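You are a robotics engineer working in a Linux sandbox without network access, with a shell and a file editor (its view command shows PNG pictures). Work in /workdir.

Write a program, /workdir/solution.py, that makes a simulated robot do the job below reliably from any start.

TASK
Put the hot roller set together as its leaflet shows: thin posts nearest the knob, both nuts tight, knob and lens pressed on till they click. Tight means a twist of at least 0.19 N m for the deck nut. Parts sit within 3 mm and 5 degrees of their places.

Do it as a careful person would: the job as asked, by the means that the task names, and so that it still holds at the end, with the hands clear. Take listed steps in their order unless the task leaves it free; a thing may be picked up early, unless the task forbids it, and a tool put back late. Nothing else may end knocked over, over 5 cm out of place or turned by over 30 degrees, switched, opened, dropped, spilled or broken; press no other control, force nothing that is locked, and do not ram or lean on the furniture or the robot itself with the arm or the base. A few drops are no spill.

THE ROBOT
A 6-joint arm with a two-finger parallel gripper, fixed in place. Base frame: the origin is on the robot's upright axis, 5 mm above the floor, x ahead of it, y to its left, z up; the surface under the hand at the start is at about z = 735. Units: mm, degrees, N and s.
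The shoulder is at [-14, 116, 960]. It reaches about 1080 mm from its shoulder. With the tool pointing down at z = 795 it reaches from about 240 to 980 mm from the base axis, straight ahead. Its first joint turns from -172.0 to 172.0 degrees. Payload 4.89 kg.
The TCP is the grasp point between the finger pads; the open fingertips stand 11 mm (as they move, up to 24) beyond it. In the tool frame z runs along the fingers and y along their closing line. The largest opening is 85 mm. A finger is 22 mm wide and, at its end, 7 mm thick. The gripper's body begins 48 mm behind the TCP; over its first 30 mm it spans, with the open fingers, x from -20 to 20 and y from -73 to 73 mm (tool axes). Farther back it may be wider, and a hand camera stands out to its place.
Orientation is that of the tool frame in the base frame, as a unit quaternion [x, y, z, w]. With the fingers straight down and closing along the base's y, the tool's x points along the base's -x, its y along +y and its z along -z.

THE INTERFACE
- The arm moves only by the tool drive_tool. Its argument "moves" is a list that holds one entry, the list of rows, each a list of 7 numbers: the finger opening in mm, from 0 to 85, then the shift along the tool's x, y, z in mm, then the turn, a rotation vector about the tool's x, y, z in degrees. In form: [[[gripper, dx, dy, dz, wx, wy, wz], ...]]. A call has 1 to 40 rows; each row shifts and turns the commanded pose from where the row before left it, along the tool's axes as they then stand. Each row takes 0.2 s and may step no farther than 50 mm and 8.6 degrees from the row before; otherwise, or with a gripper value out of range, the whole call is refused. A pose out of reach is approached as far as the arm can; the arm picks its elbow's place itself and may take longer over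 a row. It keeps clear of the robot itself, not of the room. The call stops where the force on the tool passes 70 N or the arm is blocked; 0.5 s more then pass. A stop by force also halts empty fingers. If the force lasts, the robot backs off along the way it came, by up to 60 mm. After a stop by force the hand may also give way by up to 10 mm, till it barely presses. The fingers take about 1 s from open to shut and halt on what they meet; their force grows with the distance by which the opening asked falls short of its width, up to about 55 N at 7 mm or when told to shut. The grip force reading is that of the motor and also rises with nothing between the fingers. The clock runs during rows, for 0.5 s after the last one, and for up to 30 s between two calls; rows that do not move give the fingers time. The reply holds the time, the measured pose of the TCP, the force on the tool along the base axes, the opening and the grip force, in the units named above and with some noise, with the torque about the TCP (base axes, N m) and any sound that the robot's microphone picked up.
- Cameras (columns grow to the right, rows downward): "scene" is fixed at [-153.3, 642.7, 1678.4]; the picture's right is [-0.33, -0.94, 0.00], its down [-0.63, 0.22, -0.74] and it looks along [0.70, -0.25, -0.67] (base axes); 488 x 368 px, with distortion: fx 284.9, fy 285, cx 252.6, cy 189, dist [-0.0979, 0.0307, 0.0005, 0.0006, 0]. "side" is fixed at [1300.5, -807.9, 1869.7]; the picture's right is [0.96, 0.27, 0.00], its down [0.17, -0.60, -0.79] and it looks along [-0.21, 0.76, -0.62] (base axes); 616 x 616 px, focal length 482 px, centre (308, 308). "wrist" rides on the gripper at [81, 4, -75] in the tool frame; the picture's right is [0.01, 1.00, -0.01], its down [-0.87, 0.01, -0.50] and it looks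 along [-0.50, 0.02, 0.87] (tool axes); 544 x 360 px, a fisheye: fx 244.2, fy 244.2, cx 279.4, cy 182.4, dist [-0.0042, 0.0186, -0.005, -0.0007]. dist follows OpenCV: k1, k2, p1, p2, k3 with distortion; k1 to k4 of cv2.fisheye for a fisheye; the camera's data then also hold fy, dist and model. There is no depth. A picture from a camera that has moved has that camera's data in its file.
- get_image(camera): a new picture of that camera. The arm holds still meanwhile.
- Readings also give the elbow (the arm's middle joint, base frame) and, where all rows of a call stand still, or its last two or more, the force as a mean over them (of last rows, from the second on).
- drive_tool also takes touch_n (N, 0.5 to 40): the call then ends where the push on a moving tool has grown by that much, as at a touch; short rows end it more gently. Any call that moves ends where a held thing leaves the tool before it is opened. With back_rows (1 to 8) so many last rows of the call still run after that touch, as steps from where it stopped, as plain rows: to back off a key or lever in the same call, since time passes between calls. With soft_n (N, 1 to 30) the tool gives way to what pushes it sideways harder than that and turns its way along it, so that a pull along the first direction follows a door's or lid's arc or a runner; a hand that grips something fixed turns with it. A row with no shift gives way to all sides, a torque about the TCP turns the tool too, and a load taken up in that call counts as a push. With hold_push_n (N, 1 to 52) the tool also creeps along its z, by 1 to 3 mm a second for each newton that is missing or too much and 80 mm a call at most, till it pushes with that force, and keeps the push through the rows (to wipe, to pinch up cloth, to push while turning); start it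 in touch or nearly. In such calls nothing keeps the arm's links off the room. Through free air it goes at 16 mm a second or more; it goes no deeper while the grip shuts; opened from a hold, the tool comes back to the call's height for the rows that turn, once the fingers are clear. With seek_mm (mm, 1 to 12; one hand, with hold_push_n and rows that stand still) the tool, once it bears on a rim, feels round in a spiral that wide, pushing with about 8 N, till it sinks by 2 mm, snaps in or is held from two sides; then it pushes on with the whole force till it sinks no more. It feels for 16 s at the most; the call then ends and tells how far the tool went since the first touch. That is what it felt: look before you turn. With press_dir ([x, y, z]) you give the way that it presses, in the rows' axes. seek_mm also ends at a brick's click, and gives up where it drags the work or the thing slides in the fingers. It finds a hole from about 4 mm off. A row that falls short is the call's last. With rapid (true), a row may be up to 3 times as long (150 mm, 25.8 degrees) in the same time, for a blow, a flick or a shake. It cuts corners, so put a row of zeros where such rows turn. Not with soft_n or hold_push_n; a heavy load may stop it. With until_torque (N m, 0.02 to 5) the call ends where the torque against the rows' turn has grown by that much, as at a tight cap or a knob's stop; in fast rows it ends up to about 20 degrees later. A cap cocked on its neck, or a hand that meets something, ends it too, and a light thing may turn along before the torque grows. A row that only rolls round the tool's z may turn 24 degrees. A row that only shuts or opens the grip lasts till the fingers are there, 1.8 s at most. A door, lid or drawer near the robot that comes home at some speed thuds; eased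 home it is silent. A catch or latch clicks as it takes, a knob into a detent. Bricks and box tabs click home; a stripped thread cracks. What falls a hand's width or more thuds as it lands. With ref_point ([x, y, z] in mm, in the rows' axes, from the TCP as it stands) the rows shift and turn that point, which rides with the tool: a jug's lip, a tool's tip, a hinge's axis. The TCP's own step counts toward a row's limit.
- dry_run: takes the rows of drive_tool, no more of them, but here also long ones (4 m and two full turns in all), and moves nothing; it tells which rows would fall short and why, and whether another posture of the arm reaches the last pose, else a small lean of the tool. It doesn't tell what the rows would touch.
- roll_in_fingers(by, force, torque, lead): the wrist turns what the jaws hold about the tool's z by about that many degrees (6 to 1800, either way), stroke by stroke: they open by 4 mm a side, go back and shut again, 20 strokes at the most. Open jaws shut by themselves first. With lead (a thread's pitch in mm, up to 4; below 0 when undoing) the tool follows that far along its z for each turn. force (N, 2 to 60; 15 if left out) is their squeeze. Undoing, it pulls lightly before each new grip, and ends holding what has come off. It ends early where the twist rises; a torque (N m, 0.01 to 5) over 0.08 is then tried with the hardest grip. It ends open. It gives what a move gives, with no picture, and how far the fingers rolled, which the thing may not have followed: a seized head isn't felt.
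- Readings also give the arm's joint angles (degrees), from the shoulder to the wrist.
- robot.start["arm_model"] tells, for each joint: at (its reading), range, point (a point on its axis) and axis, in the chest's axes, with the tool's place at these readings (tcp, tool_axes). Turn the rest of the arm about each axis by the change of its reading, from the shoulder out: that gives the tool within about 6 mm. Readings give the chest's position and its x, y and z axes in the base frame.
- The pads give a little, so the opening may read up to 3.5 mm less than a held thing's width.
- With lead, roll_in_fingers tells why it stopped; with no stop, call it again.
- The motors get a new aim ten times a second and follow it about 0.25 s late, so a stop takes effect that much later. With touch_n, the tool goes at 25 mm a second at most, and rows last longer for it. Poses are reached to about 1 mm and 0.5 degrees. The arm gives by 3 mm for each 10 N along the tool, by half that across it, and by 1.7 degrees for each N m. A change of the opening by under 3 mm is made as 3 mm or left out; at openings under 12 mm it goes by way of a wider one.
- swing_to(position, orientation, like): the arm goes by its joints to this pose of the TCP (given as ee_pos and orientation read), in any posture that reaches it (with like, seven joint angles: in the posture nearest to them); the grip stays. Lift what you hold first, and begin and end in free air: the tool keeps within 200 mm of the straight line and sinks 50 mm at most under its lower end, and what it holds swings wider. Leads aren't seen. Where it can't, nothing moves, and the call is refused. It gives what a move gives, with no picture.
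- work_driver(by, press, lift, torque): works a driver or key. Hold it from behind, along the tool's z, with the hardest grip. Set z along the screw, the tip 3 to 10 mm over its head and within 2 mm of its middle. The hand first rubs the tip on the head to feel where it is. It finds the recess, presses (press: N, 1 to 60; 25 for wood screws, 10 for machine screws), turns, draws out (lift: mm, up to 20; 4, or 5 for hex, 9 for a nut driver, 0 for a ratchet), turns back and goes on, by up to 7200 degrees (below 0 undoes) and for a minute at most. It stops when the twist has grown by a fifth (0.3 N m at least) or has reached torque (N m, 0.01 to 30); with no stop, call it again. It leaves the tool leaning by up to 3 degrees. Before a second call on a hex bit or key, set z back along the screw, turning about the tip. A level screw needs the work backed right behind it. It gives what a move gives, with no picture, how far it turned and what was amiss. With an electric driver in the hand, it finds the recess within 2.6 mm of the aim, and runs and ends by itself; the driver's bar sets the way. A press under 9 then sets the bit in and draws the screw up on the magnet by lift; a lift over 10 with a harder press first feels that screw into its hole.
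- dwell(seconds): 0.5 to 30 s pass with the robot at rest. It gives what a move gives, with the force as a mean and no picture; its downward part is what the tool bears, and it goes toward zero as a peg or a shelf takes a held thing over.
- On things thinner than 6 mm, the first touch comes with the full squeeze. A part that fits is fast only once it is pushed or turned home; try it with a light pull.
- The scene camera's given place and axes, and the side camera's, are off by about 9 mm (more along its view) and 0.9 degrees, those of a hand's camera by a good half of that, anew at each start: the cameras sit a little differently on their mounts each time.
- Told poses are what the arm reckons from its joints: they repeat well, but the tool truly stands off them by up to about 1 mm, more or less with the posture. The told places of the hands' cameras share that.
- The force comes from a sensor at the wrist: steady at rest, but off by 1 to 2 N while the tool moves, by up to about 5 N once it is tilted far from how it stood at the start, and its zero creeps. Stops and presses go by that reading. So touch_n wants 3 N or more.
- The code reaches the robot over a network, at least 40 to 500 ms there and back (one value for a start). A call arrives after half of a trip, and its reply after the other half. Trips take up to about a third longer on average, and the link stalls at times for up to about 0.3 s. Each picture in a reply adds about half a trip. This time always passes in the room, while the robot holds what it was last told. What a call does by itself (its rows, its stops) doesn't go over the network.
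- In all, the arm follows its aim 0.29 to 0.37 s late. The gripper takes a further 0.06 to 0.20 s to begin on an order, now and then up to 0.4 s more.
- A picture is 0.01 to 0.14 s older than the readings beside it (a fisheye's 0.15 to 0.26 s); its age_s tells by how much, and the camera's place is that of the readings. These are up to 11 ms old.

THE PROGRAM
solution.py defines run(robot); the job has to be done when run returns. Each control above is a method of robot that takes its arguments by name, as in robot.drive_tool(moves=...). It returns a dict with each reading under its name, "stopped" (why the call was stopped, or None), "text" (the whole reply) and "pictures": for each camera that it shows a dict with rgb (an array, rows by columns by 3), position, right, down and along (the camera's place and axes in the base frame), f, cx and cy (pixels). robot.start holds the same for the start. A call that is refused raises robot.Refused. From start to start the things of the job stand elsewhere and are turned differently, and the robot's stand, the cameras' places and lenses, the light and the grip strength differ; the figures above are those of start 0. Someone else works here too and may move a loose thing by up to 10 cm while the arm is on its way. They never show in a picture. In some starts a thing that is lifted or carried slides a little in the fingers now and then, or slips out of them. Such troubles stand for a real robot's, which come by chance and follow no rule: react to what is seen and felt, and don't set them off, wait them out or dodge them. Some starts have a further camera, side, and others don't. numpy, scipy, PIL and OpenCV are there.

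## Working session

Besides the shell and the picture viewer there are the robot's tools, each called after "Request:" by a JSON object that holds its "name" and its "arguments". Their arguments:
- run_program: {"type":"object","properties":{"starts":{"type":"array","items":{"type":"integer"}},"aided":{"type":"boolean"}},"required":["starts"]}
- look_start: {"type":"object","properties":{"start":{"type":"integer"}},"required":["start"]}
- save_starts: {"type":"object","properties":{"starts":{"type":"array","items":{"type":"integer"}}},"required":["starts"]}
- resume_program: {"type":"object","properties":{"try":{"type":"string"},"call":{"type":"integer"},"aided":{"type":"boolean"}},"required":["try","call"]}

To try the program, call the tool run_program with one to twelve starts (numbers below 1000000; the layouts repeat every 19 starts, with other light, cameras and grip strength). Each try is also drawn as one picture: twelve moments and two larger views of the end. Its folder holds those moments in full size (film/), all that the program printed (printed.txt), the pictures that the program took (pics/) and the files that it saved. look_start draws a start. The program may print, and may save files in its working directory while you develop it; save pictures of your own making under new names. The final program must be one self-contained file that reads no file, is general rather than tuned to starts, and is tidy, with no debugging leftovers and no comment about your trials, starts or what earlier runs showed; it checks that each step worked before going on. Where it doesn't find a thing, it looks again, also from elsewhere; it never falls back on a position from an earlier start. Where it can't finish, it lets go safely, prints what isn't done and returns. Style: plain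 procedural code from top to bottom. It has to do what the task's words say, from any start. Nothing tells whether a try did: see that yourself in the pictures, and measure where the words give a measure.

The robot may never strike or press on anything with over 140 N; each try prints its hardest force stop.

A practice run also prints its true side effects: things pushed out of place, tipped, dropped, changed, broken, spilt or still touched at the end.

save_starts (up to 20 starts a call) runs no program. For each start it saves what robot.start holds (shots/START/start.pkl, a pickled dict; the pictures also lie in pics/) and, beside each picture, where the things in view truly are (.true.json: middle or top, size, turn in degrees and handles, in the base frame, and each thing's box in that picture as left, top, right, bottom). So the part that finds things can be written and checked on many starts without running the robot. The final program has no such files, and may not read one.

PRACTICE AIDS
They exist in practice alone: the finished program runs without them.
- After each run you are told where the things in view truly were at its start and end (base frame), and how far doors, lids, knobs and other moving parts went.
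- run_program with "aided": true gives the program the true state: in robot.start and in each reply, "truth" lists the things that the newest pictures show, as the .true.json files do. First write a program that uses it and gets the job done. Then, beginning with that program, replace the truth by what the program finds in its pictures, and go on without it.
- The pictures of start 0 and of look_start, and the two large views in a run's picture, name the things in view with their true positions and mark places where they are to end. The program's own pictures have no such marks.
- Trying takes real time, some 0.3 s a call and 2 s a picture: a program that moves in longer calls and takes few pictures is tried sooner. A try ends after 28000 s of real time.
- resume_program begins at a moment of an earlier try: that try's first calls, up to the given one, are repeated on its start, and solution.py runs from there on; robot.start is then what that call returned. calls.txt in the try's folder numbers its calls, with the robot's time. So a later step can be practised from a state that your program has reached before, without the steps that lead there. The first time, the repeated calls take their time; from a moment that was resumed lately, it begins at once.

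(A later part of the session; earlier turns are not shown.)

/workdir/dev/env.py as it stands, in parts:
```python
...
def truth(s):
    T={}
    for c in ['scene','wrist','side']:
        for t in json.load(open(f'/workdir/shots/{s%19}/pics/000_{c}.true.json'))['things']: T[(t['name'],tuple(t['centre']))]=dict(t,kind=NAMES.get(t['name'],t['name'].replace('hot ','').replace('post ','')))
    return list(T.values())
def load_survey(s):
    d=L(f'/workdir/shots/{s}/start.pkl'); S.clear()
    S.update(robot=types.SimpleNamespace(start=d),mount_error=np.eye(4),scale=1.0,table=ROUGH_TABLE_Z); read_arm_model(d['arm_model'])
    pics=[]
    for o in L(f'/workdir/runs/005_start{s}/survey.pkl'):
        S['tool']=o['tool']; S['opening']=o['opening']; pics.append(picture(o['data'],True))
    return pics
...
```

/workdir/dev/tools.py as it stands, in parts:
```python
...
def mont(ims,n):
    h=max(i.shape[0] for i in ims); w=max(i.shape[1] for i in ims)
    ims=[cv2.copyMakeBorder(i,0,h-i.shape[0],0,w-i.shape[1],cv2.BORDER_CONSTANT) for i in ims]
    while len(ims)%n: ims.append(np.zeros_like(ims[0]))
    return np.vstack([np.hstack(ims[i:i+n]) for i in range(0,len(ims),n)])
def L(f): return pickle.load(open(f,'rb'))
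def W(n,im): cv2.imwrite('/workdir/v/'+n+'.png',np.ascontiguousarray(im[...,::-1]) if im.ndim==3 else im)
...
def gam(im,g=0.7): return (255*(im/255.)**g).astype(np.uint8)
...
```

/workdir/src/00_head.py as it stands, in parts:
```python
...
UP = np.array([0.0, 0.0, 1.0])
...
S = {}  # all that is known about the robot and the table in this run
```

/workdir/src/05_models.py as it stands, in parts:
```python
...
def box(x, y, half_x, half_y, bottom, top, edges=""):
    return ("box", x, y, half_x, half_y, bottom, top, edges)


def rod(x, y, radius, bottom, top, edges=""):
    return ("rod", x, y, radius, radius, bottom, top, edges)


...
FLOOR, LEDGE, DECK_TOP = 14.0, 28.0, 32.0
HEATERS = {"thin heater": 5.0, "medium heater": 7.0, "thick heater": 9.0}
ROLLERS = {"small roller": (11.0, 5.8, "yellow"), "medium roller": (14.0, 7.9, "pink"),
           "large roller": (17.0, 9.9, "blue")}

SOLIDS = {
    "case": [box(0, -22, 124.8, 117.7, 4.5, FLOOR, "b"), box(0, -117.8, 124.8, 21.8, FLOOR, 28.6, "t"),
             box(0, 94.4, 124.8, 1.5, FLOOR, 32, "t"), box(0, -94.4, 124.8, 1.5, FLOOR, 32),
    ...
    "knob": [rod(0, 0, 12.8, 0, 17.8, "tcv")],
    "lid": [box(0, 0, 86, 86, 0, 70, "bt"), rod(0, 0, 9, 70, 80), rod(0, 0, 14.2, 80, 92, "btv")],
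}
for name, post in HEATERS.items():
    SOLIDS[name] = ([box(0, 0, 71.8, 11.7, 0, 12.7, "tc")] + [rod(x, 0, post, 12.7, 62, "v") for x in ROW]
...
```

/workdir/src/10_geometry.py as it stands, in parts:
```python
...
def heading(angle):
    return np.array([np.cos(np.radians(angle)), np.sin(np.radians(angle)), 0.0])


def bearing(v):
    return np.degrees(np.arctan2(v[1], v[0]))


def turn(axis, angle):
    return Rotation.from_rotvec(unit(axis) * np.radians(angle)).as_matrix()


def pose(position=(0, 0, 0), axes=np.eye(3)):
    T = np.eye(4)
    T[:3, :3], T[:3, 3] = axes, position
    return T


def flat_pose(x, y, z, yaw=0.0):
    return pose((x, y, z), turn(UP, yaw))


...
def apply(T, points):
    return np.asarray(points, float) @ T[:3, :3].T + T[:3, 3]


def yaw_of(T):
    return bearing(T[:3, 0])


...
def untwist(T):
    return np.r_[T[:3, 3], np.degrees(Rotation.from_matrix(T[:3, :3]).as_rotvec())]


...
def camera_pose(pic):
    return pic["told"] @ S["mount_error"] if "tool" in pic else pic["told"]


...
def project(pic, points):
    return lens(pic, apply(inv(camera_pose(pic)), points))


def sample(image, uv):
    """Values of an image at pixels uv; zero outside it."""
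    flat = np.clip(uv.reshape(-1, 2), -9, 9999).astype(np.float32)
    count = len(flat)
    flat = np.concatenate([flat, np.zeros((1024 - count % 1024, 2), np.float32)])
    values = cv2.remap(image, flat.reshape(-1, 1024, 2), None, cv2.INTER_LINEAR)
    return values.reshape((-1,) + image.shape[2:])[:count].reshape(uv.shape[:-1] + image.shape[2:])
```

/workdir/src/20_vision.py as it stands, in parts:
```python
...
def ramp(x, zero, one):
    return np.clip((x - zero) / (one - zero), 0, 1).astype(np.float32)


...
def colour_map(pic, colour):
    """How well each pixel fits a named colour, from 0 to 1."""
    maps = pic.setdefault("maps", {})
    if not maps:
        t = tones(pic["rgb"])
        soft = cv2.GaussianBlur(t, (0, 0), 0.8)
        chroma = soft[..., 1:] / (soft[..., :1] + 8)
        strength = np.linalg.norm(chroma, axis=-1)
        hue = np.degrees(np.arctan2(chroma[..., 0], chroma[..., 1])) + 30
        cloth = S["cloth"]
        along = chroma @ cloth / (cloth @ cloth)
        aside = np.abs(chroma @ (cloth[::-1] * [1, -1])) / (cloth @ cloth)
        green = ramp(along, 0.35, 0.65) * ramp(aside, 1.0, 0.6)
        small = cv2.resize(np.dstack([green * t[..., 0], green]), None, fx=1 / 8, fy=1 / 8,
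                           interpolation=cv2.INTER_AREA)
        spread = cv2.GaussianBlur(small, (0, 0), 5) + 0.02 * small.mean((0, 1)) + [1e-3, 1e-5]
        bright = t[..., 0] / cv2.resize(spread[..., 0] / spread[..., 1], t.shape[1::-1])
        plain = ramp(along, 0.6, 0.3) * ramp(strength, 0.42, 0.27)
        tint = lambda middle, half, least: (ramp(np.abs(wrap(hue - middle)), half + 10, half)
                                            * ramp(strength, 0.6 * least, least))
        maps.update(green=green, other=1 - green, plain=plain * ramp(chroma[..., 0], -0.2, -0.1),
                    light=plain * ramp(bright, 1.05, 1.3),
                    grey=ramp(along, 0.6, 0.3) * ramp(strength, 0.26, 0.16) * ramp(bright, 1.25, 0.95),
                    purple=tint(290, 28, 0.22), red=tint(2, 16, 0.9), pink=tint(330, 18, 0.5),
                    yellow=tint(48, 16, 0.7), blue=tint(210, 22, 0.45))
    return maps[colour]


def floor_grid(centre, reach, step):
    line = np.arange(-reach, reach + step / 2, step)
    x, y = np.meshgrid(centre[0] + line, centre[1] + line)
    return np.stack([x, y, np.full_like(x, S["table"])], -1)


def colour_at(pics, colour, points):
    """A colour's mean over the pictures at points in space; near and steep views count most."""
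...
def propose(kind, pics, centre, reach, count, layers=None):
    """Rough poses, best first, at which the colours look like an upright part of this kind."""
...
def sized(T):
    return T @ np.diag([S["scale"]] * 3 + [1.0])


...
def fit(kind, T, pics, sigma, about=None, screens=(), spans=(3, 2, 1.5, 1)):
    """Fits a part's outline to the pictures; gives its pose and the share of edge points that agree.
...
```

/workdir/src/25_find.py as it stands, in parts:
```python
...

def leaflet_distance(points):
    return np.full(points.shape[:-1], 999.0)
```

View /workdir/v/a.png

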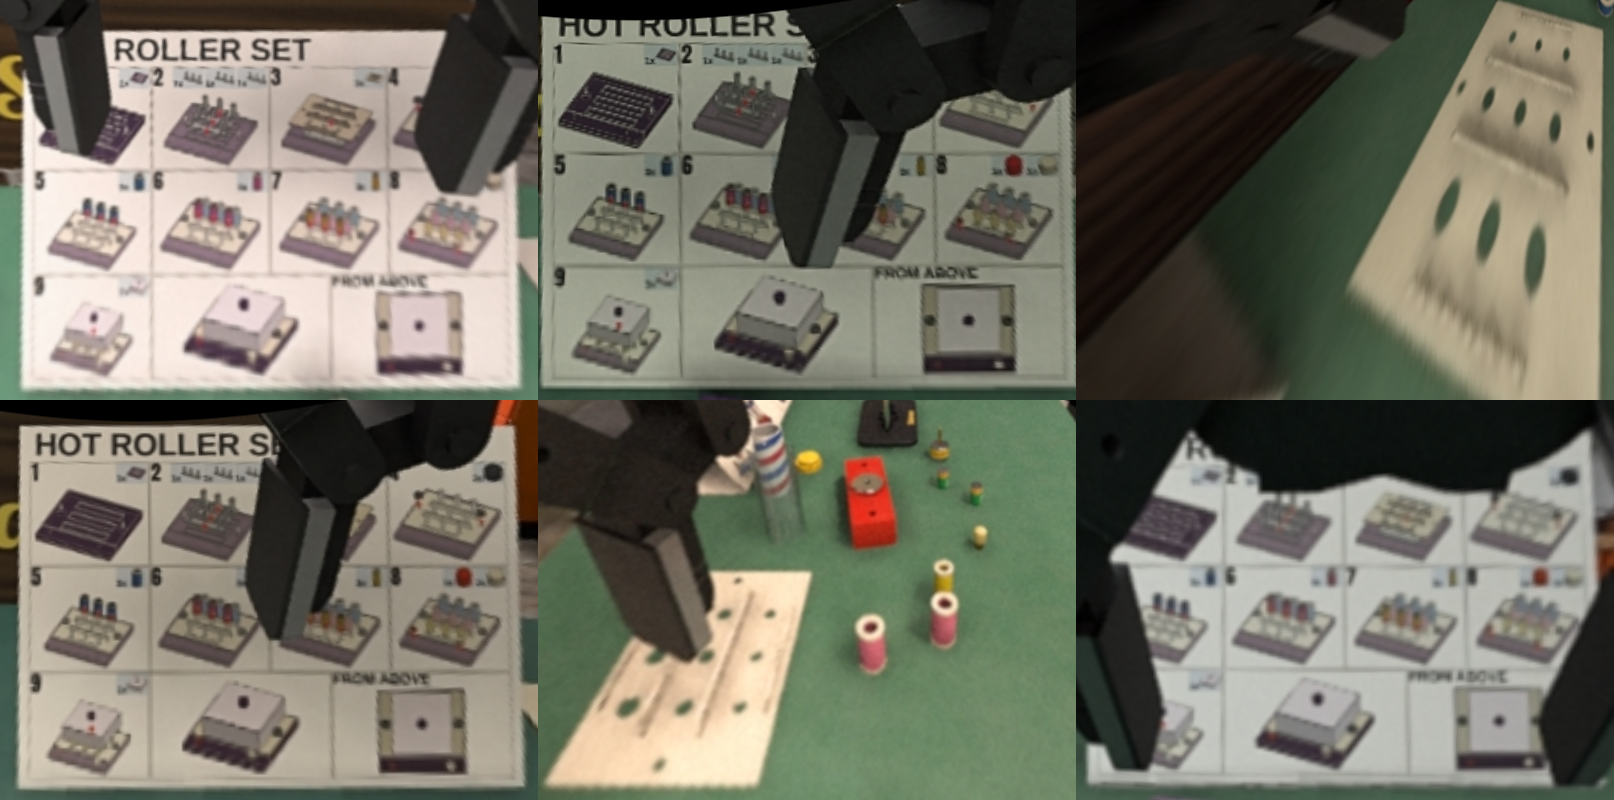

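```bash
cd /workdir && python3 - <<'E'
import re
p='src/05_models.py'; s=open(p).read()
s=s.replace('''rod(0, 0, 14.2, 80, 92, "btv")],
}''','''rod(0, 0, 14.2, 80, 92, "btv")],
    "leaflet": [box(0, 147, 207, 147, -1, 0, "t")],
}''')
s=s.replace('''HEATERS = {''','''LEAFLET_SLOPE = 62.0
HEATERS = {''')
s=s.replace('''
SOLIDS = {''','''COUNTS = {**dict.fromkeys(HEATERS, 1), **dict.fromkeys(ROLLERS, 3), "deck": 1, "nut": 2, "lens": 1, "knob": 1, "lid": 1}

SOLIDS = {''')
open(p,'w').write(s)
p='src/25_find.py'; s=open(p).read()
s=s[:s.index('def leaflet_distance')]+'''def find_leaflet(pics):
    """The easel near the case, which the hand has to keep clear of: its foot's pose and its size, or None."""
    slope = pose(axes=turn((1, 0, 0), LEAFLET_SLOPE))
    paper = [(x, y, 0) for x in np.linspace(-185, 185, 9) for y in (15, 70, 150, 250)]
    around = [(x, -22, 0) for x in np.linspace(-185, 185, 12)] + [(x, y, 0) for x in (-240, 240) for y in (20, 70, 150)]
    points = apply(slope, paper + around)
    grid = floor_grid(S["case"][:3, 3], 450, 15).reshape(-1, 3)
    ahead = bearing(S["case"][:3, 3] - S["shoulder"])
    grid = grid[(grid - S["case"][:3, 3]) @ heading(ahead) > 0]
    best = (0.0, None)
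    for yaw in ahead - 90 + np.arange(-48, 49, 6):
        light = colour_at(pics, "light", grid[:, None] + points @ turn(UP, yaw).T)
        score = light[:, :len(paper)].mean(1) - light[:, len(paper):].mean(1)
        if score.max() > best[0]:
            best = (score.max(), flat_pose(*grid[score.argmax()], yaw))
    if best[0] < 0.3:
        return None
    scale, S["scale"] = S["scale"], 1.0
    T, _ = fit("leaflet", best[1] @ slope, pics, (20, 20, 0, 0, 0, 8, 5), about=best[1], spans=(12, 9, 7, 5, 3, 2))
    size, S["scale"] = S["scale"], scale
    return T @ inv(slope), size


def leaflet_distance(points):
    """Distance of points from the easel, which is shaped like a tent."""
    foot, size = S["leaflet"]
    x, y, z = np.moveaxis(apply(inv(foot), points), -1, 0)
    run, rise, _ = heading(LEAFLET_SLOPE)
    ridge = 294 * size * run
    return np.max([np.abs(x) - 207 * size, (np.abs(y - ridge) - ridge) * rise + z * run, z - 294 * size * rise], 0)


def solid_distance(kind, T, points):
    """Distance of points from a part; below zero inside it."""
    local = apply(inv(sized(T)), points)
    nearest = np.full(local.shape[:-1], 999.0)
    for form, x, y, half_x, half_y, bottom, top, _ in SOLIDS[kind]:
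        if form != "hole":
            u, v, w = np.moveaxis(np.abs(local - (x, y, (bottom + top) / 2)), -1, 0)
            excess = [u - half_x, v - half_y] if form == "box" else [np.hypot(u, v) - half_x]
            excess = np.array(excess + [w - (top - bottom) / 2])
            nearest = np.minimum(nearest, np.linalg.norm(np.maximum(excess, 0), axis=0) + np.minimum(excess.max(0), 0))
    return nearest * S["scale"]


def map_table(pics):
    """The table's outline, and for each spot on it the greatest height that a thing there can have."""
    grid = floor_grid(S["case"][:3, 3], 900, 6)
    green = cv2.morphologyEx((colour_at(pics, "green", grid) > 0.6).astype(np.uint8), cv2.MORPH_OPEN, np.ones((3, 3)))
    _, labels, stats, _ = cv2.connectedComponentsWithStats(green)
    top = labels == 1 + stats[1:, cv2.CC_STAT_AREA].argmax()
    S["outline"] = cv2.minAreaRect(grid[top][:, :2].astype(np.float32))
    spots = grid[table_margin(grid) > 0]
    heights = np.zeros(len(spots))
    for height in np.arange(8, 280, 8):
        rising = np.flatnonzero(heights == height - 8)
        clear, views = 0.0, 0.0
        for pic in pics:
            uv = project(pic, spots[rising] + UP * height)
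            seen = sample(pic["free"], uv)
            clear, views = clear + seen * sample(colour_map(pic, "bare"), uv), views + seen
        heights[rising[(clear < 0.8) & (views > 1.5)]] = height
    S["clutter"] = (spots + UP * heights[:, None])[heights > 0]


def table_margin(points):
    """How far points lie inside the table's edge."""
    centre, size, yaw = S["outline"]
    return (np.array(size) / 2 - np.abs(apply(inv(flat_pose(*centre, 0, yaw)), points)[..., :2])).min(-1)
'''
open(p,'w').write(s)
p='src/20_vision.py'; s=open(p).read()
s=s.replace('''maps.update(green=green, other=1 - green, plain''','''maps.update(green=green, other=1 - green, bare=ramp(along, 0.6, 0.8) * ramp(aside, 0.6, 0.4),
                    plain''')
open(p,'w').write(s)
E
cat > /tmp/a.py <<'E'
exec(open('/workdir/dev/env.py').read())
ims=[]
for s in [0,1,2,5,9,10]:
    pics=load_survey(s); S.update(L(f'/workdir/dev/S{s}.pkl')); t0=time.time()
    S['leaflet']=find_leaflet(pics[:8]); t1=time.time(); map_table(pics); print(s,untwist(inv(S['case'])@S['leaflet'][0]),S['leaflet'][1],S['outline'],t1-t0,time.time()-t1)
    F=flat_pose(*S['case'][:3,3],yaw_of(S['leaflet'][0])); X,Y=np.meshgrid(np.arange(-550,900,2.),np.arange(500,-500,-2.)); P=apply(F,np.stack([X,Y,0*X],-1))
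    tot=0;w=0
    for p in pics[:8]:
        uv=project(p,P); ray=camera_pose(p)[:3,3]-P; k=(sample(p['free'],uv)*(ray[...,2]/np.linalg.norm(ray,axis=-1))**12)[...,None]; tot=tot+k*sample(p['rgb'],uv); w=w+k
    im=gam(tot/(w+1e-12)); px=lambda q:tuple(int(v) for v in (apply(inv(F),q)[:2]*[1,-1]+[550,500])/2)
    for q in S['clutter']:
        h=q[2]-S['table']
        if h>20: cv2.circle(im,px(q),1,(0,0,255) if h<50 else (0,255,255) if h<80 else (255,255,0) if h<130 else (255,0,0),-1)
    B=cv2.boxPoints(S['outline']); cv2.polylines(im,[np.array([px([*b,0]) for b in B])],True,(255,255,255))
    im[np.abs(leaflet_distance(P))<1.5]=(255,0,255)
    ims.append(im)
W('a',mont(ims,2))
E
time python3 /tmp/a.py
```

```text
0 [-27.92 198.16   0.    -0.     0.    -4.01] 0.9566779428572253 ((887.93115234375, -0.577880859375), (806.20556640625, 1709.0760498046875), 41.633541107177734) 1.4315588474273682 0.4477109909057617
1 [-42.74 133.81   0.     0.     0.     8.25] 1.0260378974935849 ((920.555419921875, 147.828125), (795.0048828125, 1625.405029296875), 48.751731872558594) 1.3869378566741943 0.37581515312194824
2 [-239.17   36.39    0.     -0.     -0.     79.79] 1.014115771931803 ((759.860595703125, 188.1763916015625), (794.621337890625, 1706.744873046875), 47.77916717529297) 1.4120430946350098 0.3669407367706299
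5 [ 47.6  235.54   0.     0.     0.    -3.2 ] 0.9713668318191017 ((830.5612182617188, 208.11859130859375), (797.603271484375, 1708.435791015625), 44.070960998535156) 1.386655330657959 0.3613462448120117
9 [-165.01   25.75    0.      0.      0.     90.85] 1.0535816039379502 ((688.5794677734375, -517.326904296875), (1381.5096435546875, 799.412841796875), 84.2894058227539) 1.372032880783081 0.3565974235534668
10 [-10.03 205.39   0.     0.     0.    14.88] 0.9993315343717035 ((940.2449951171875, 226.35235595703125), (799.3065185546875, 1629.4544677734375), 43.2642936706543) 1.322875738143921 0.3897697925567627
real	0m14.324s
user	0m13.478s
sys	0m1.097s
```

View /workdir/v/a.png

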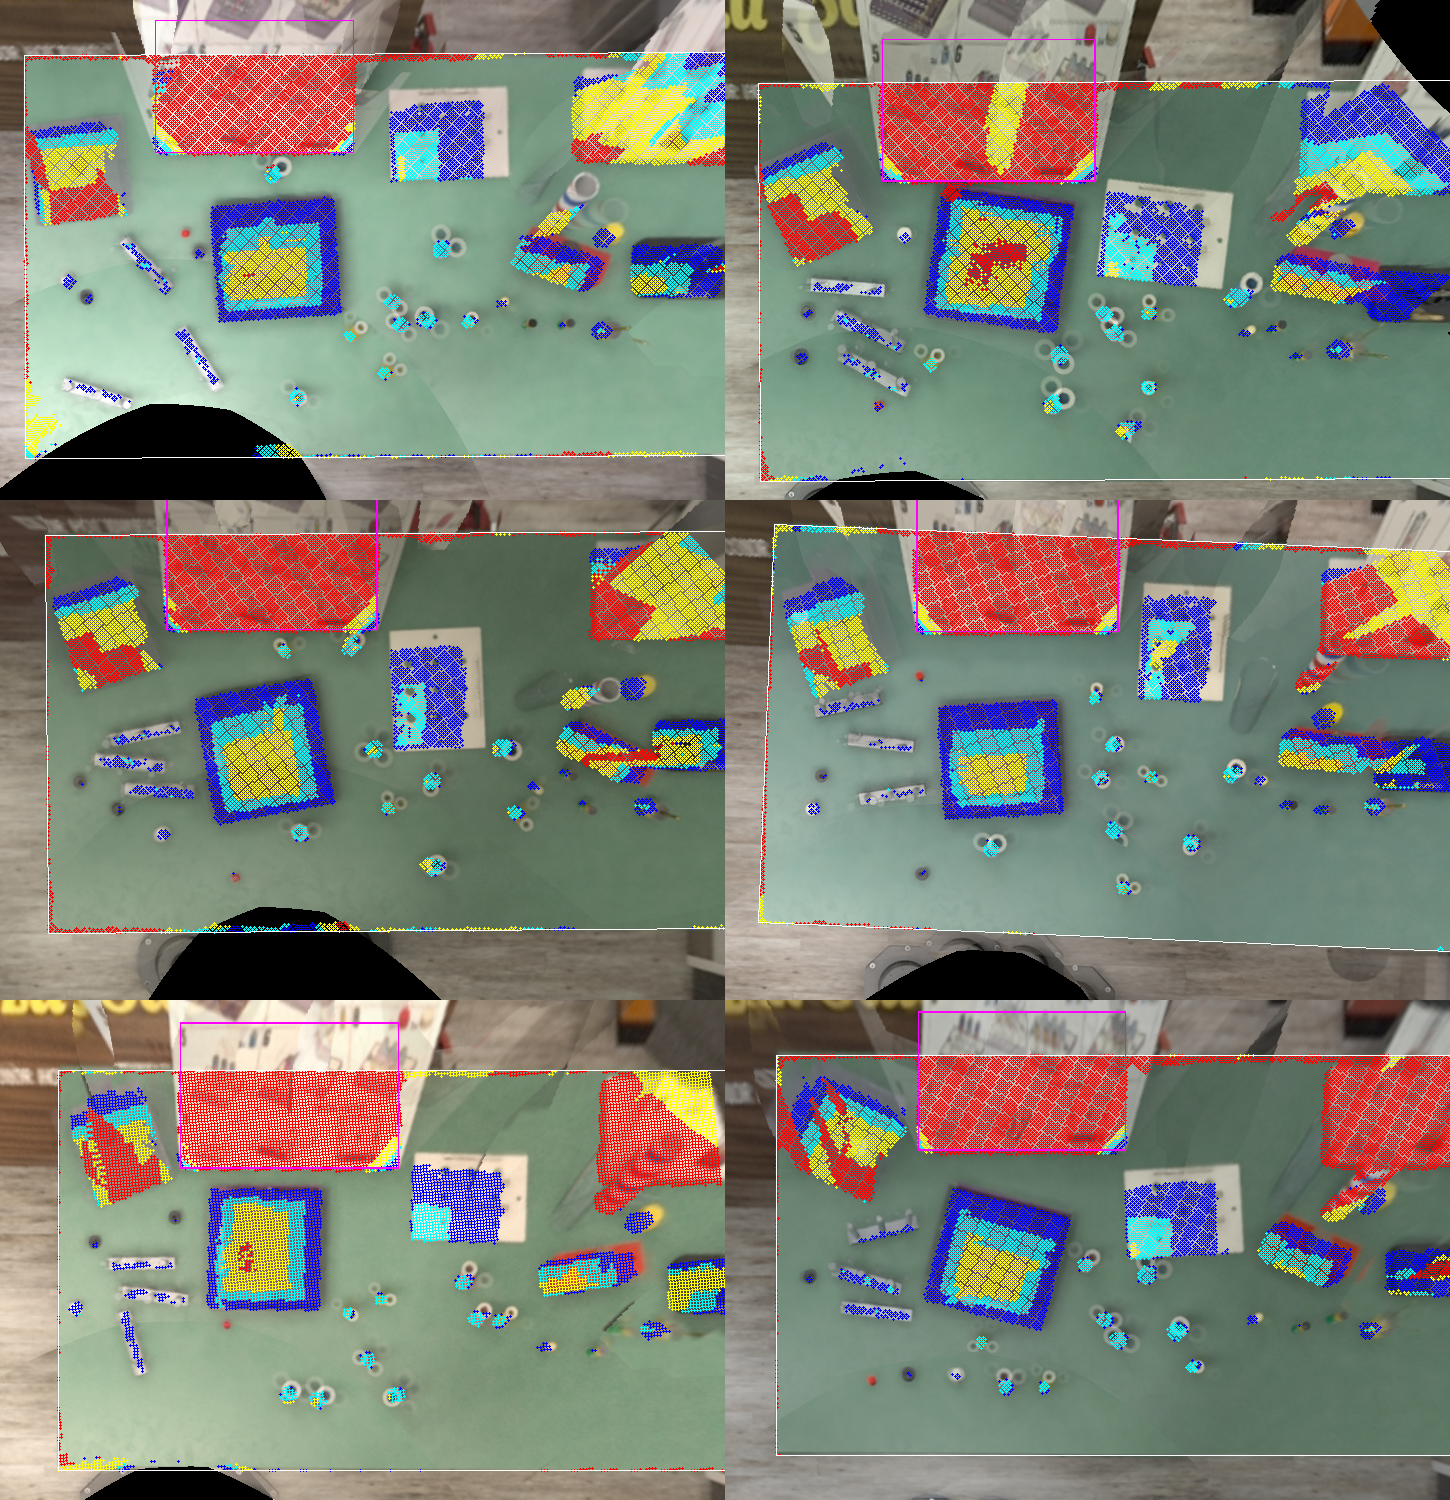

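```bash
cd /workdir && cat > /tmp/a.py <<'E'
exec(open('/workdir/dev/env.py').read())
s=0
pics=load_survey(s); S.update(L(f'/workdir/dev/S{s}.pkl'))
print([(T[:2,3].round(),round(q,2)) for T,q in propose('medium roller',pics[:8],S['case'][:3,3],620,28)])
for s in range(20):
    print(s,[(t['kind'],t['tilt']) for t in truth(s) if t['tilt']],end=';')
E
python3 /tmp/a.py
```

```text
[(array([470.,  46.]), np.float32(0.9)), (array([738.,  28.]), np.float32(0.87)), (array([716., -14.]), np.float32(0.87)), (array([758., -48.]), np.float32(0.51)), (array([882.,  24.]), np.float32(0.45)), (array([622., -54.]), np.float32(0.41)), (array([772., 374.]), np.float32(0.4)), (array([ 810., -112.]), np.float32(0.4)), (array([632.,  46.]), np.float32(0.39)), (array([1050., -106.]), np.float32(0.38)), (array([1030., -108.]), np.float32(0.3)), (array([196., 392.]), np.float32(0.3)), (array([1070., -104.]), np.float32(0.29)), (array([234., 310.]), np.float32(0.28)), (array([472., 508.]), np.float32(0.26)), (array([1116., -100.]), np.float32(0.25)), (array([110., 892.]), np.float32(0.25)), (array([ 326., -310.]), np.float32(0.24)), (array([464., 470.]), np.float32(0.24)), (array([384., 194.]), np.float32(0.23)), (array([232., 338.]), np.float32(0.23)), (array([410., 288.]), np.float32(0.23)), (array([1098., -114.]), np.float32(0.23)), (array([218., 356.]), np.float32(0.23)), (array([770., 354.]), np.float32(0.23)), (array([ 340., -222.]), np.float32(0.23)), (array([214., 380.]), np.float32(0.23)), (array([1094., -136.]), np.float32(0.22))]
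0 [];1 [];2 [];3 [];4 [];5 [];6 [];7 [];8 [];9 [];10 [];11 [];12 [];13 [];14 [];15 [];16 [];17 [];18 [];19 [];
```

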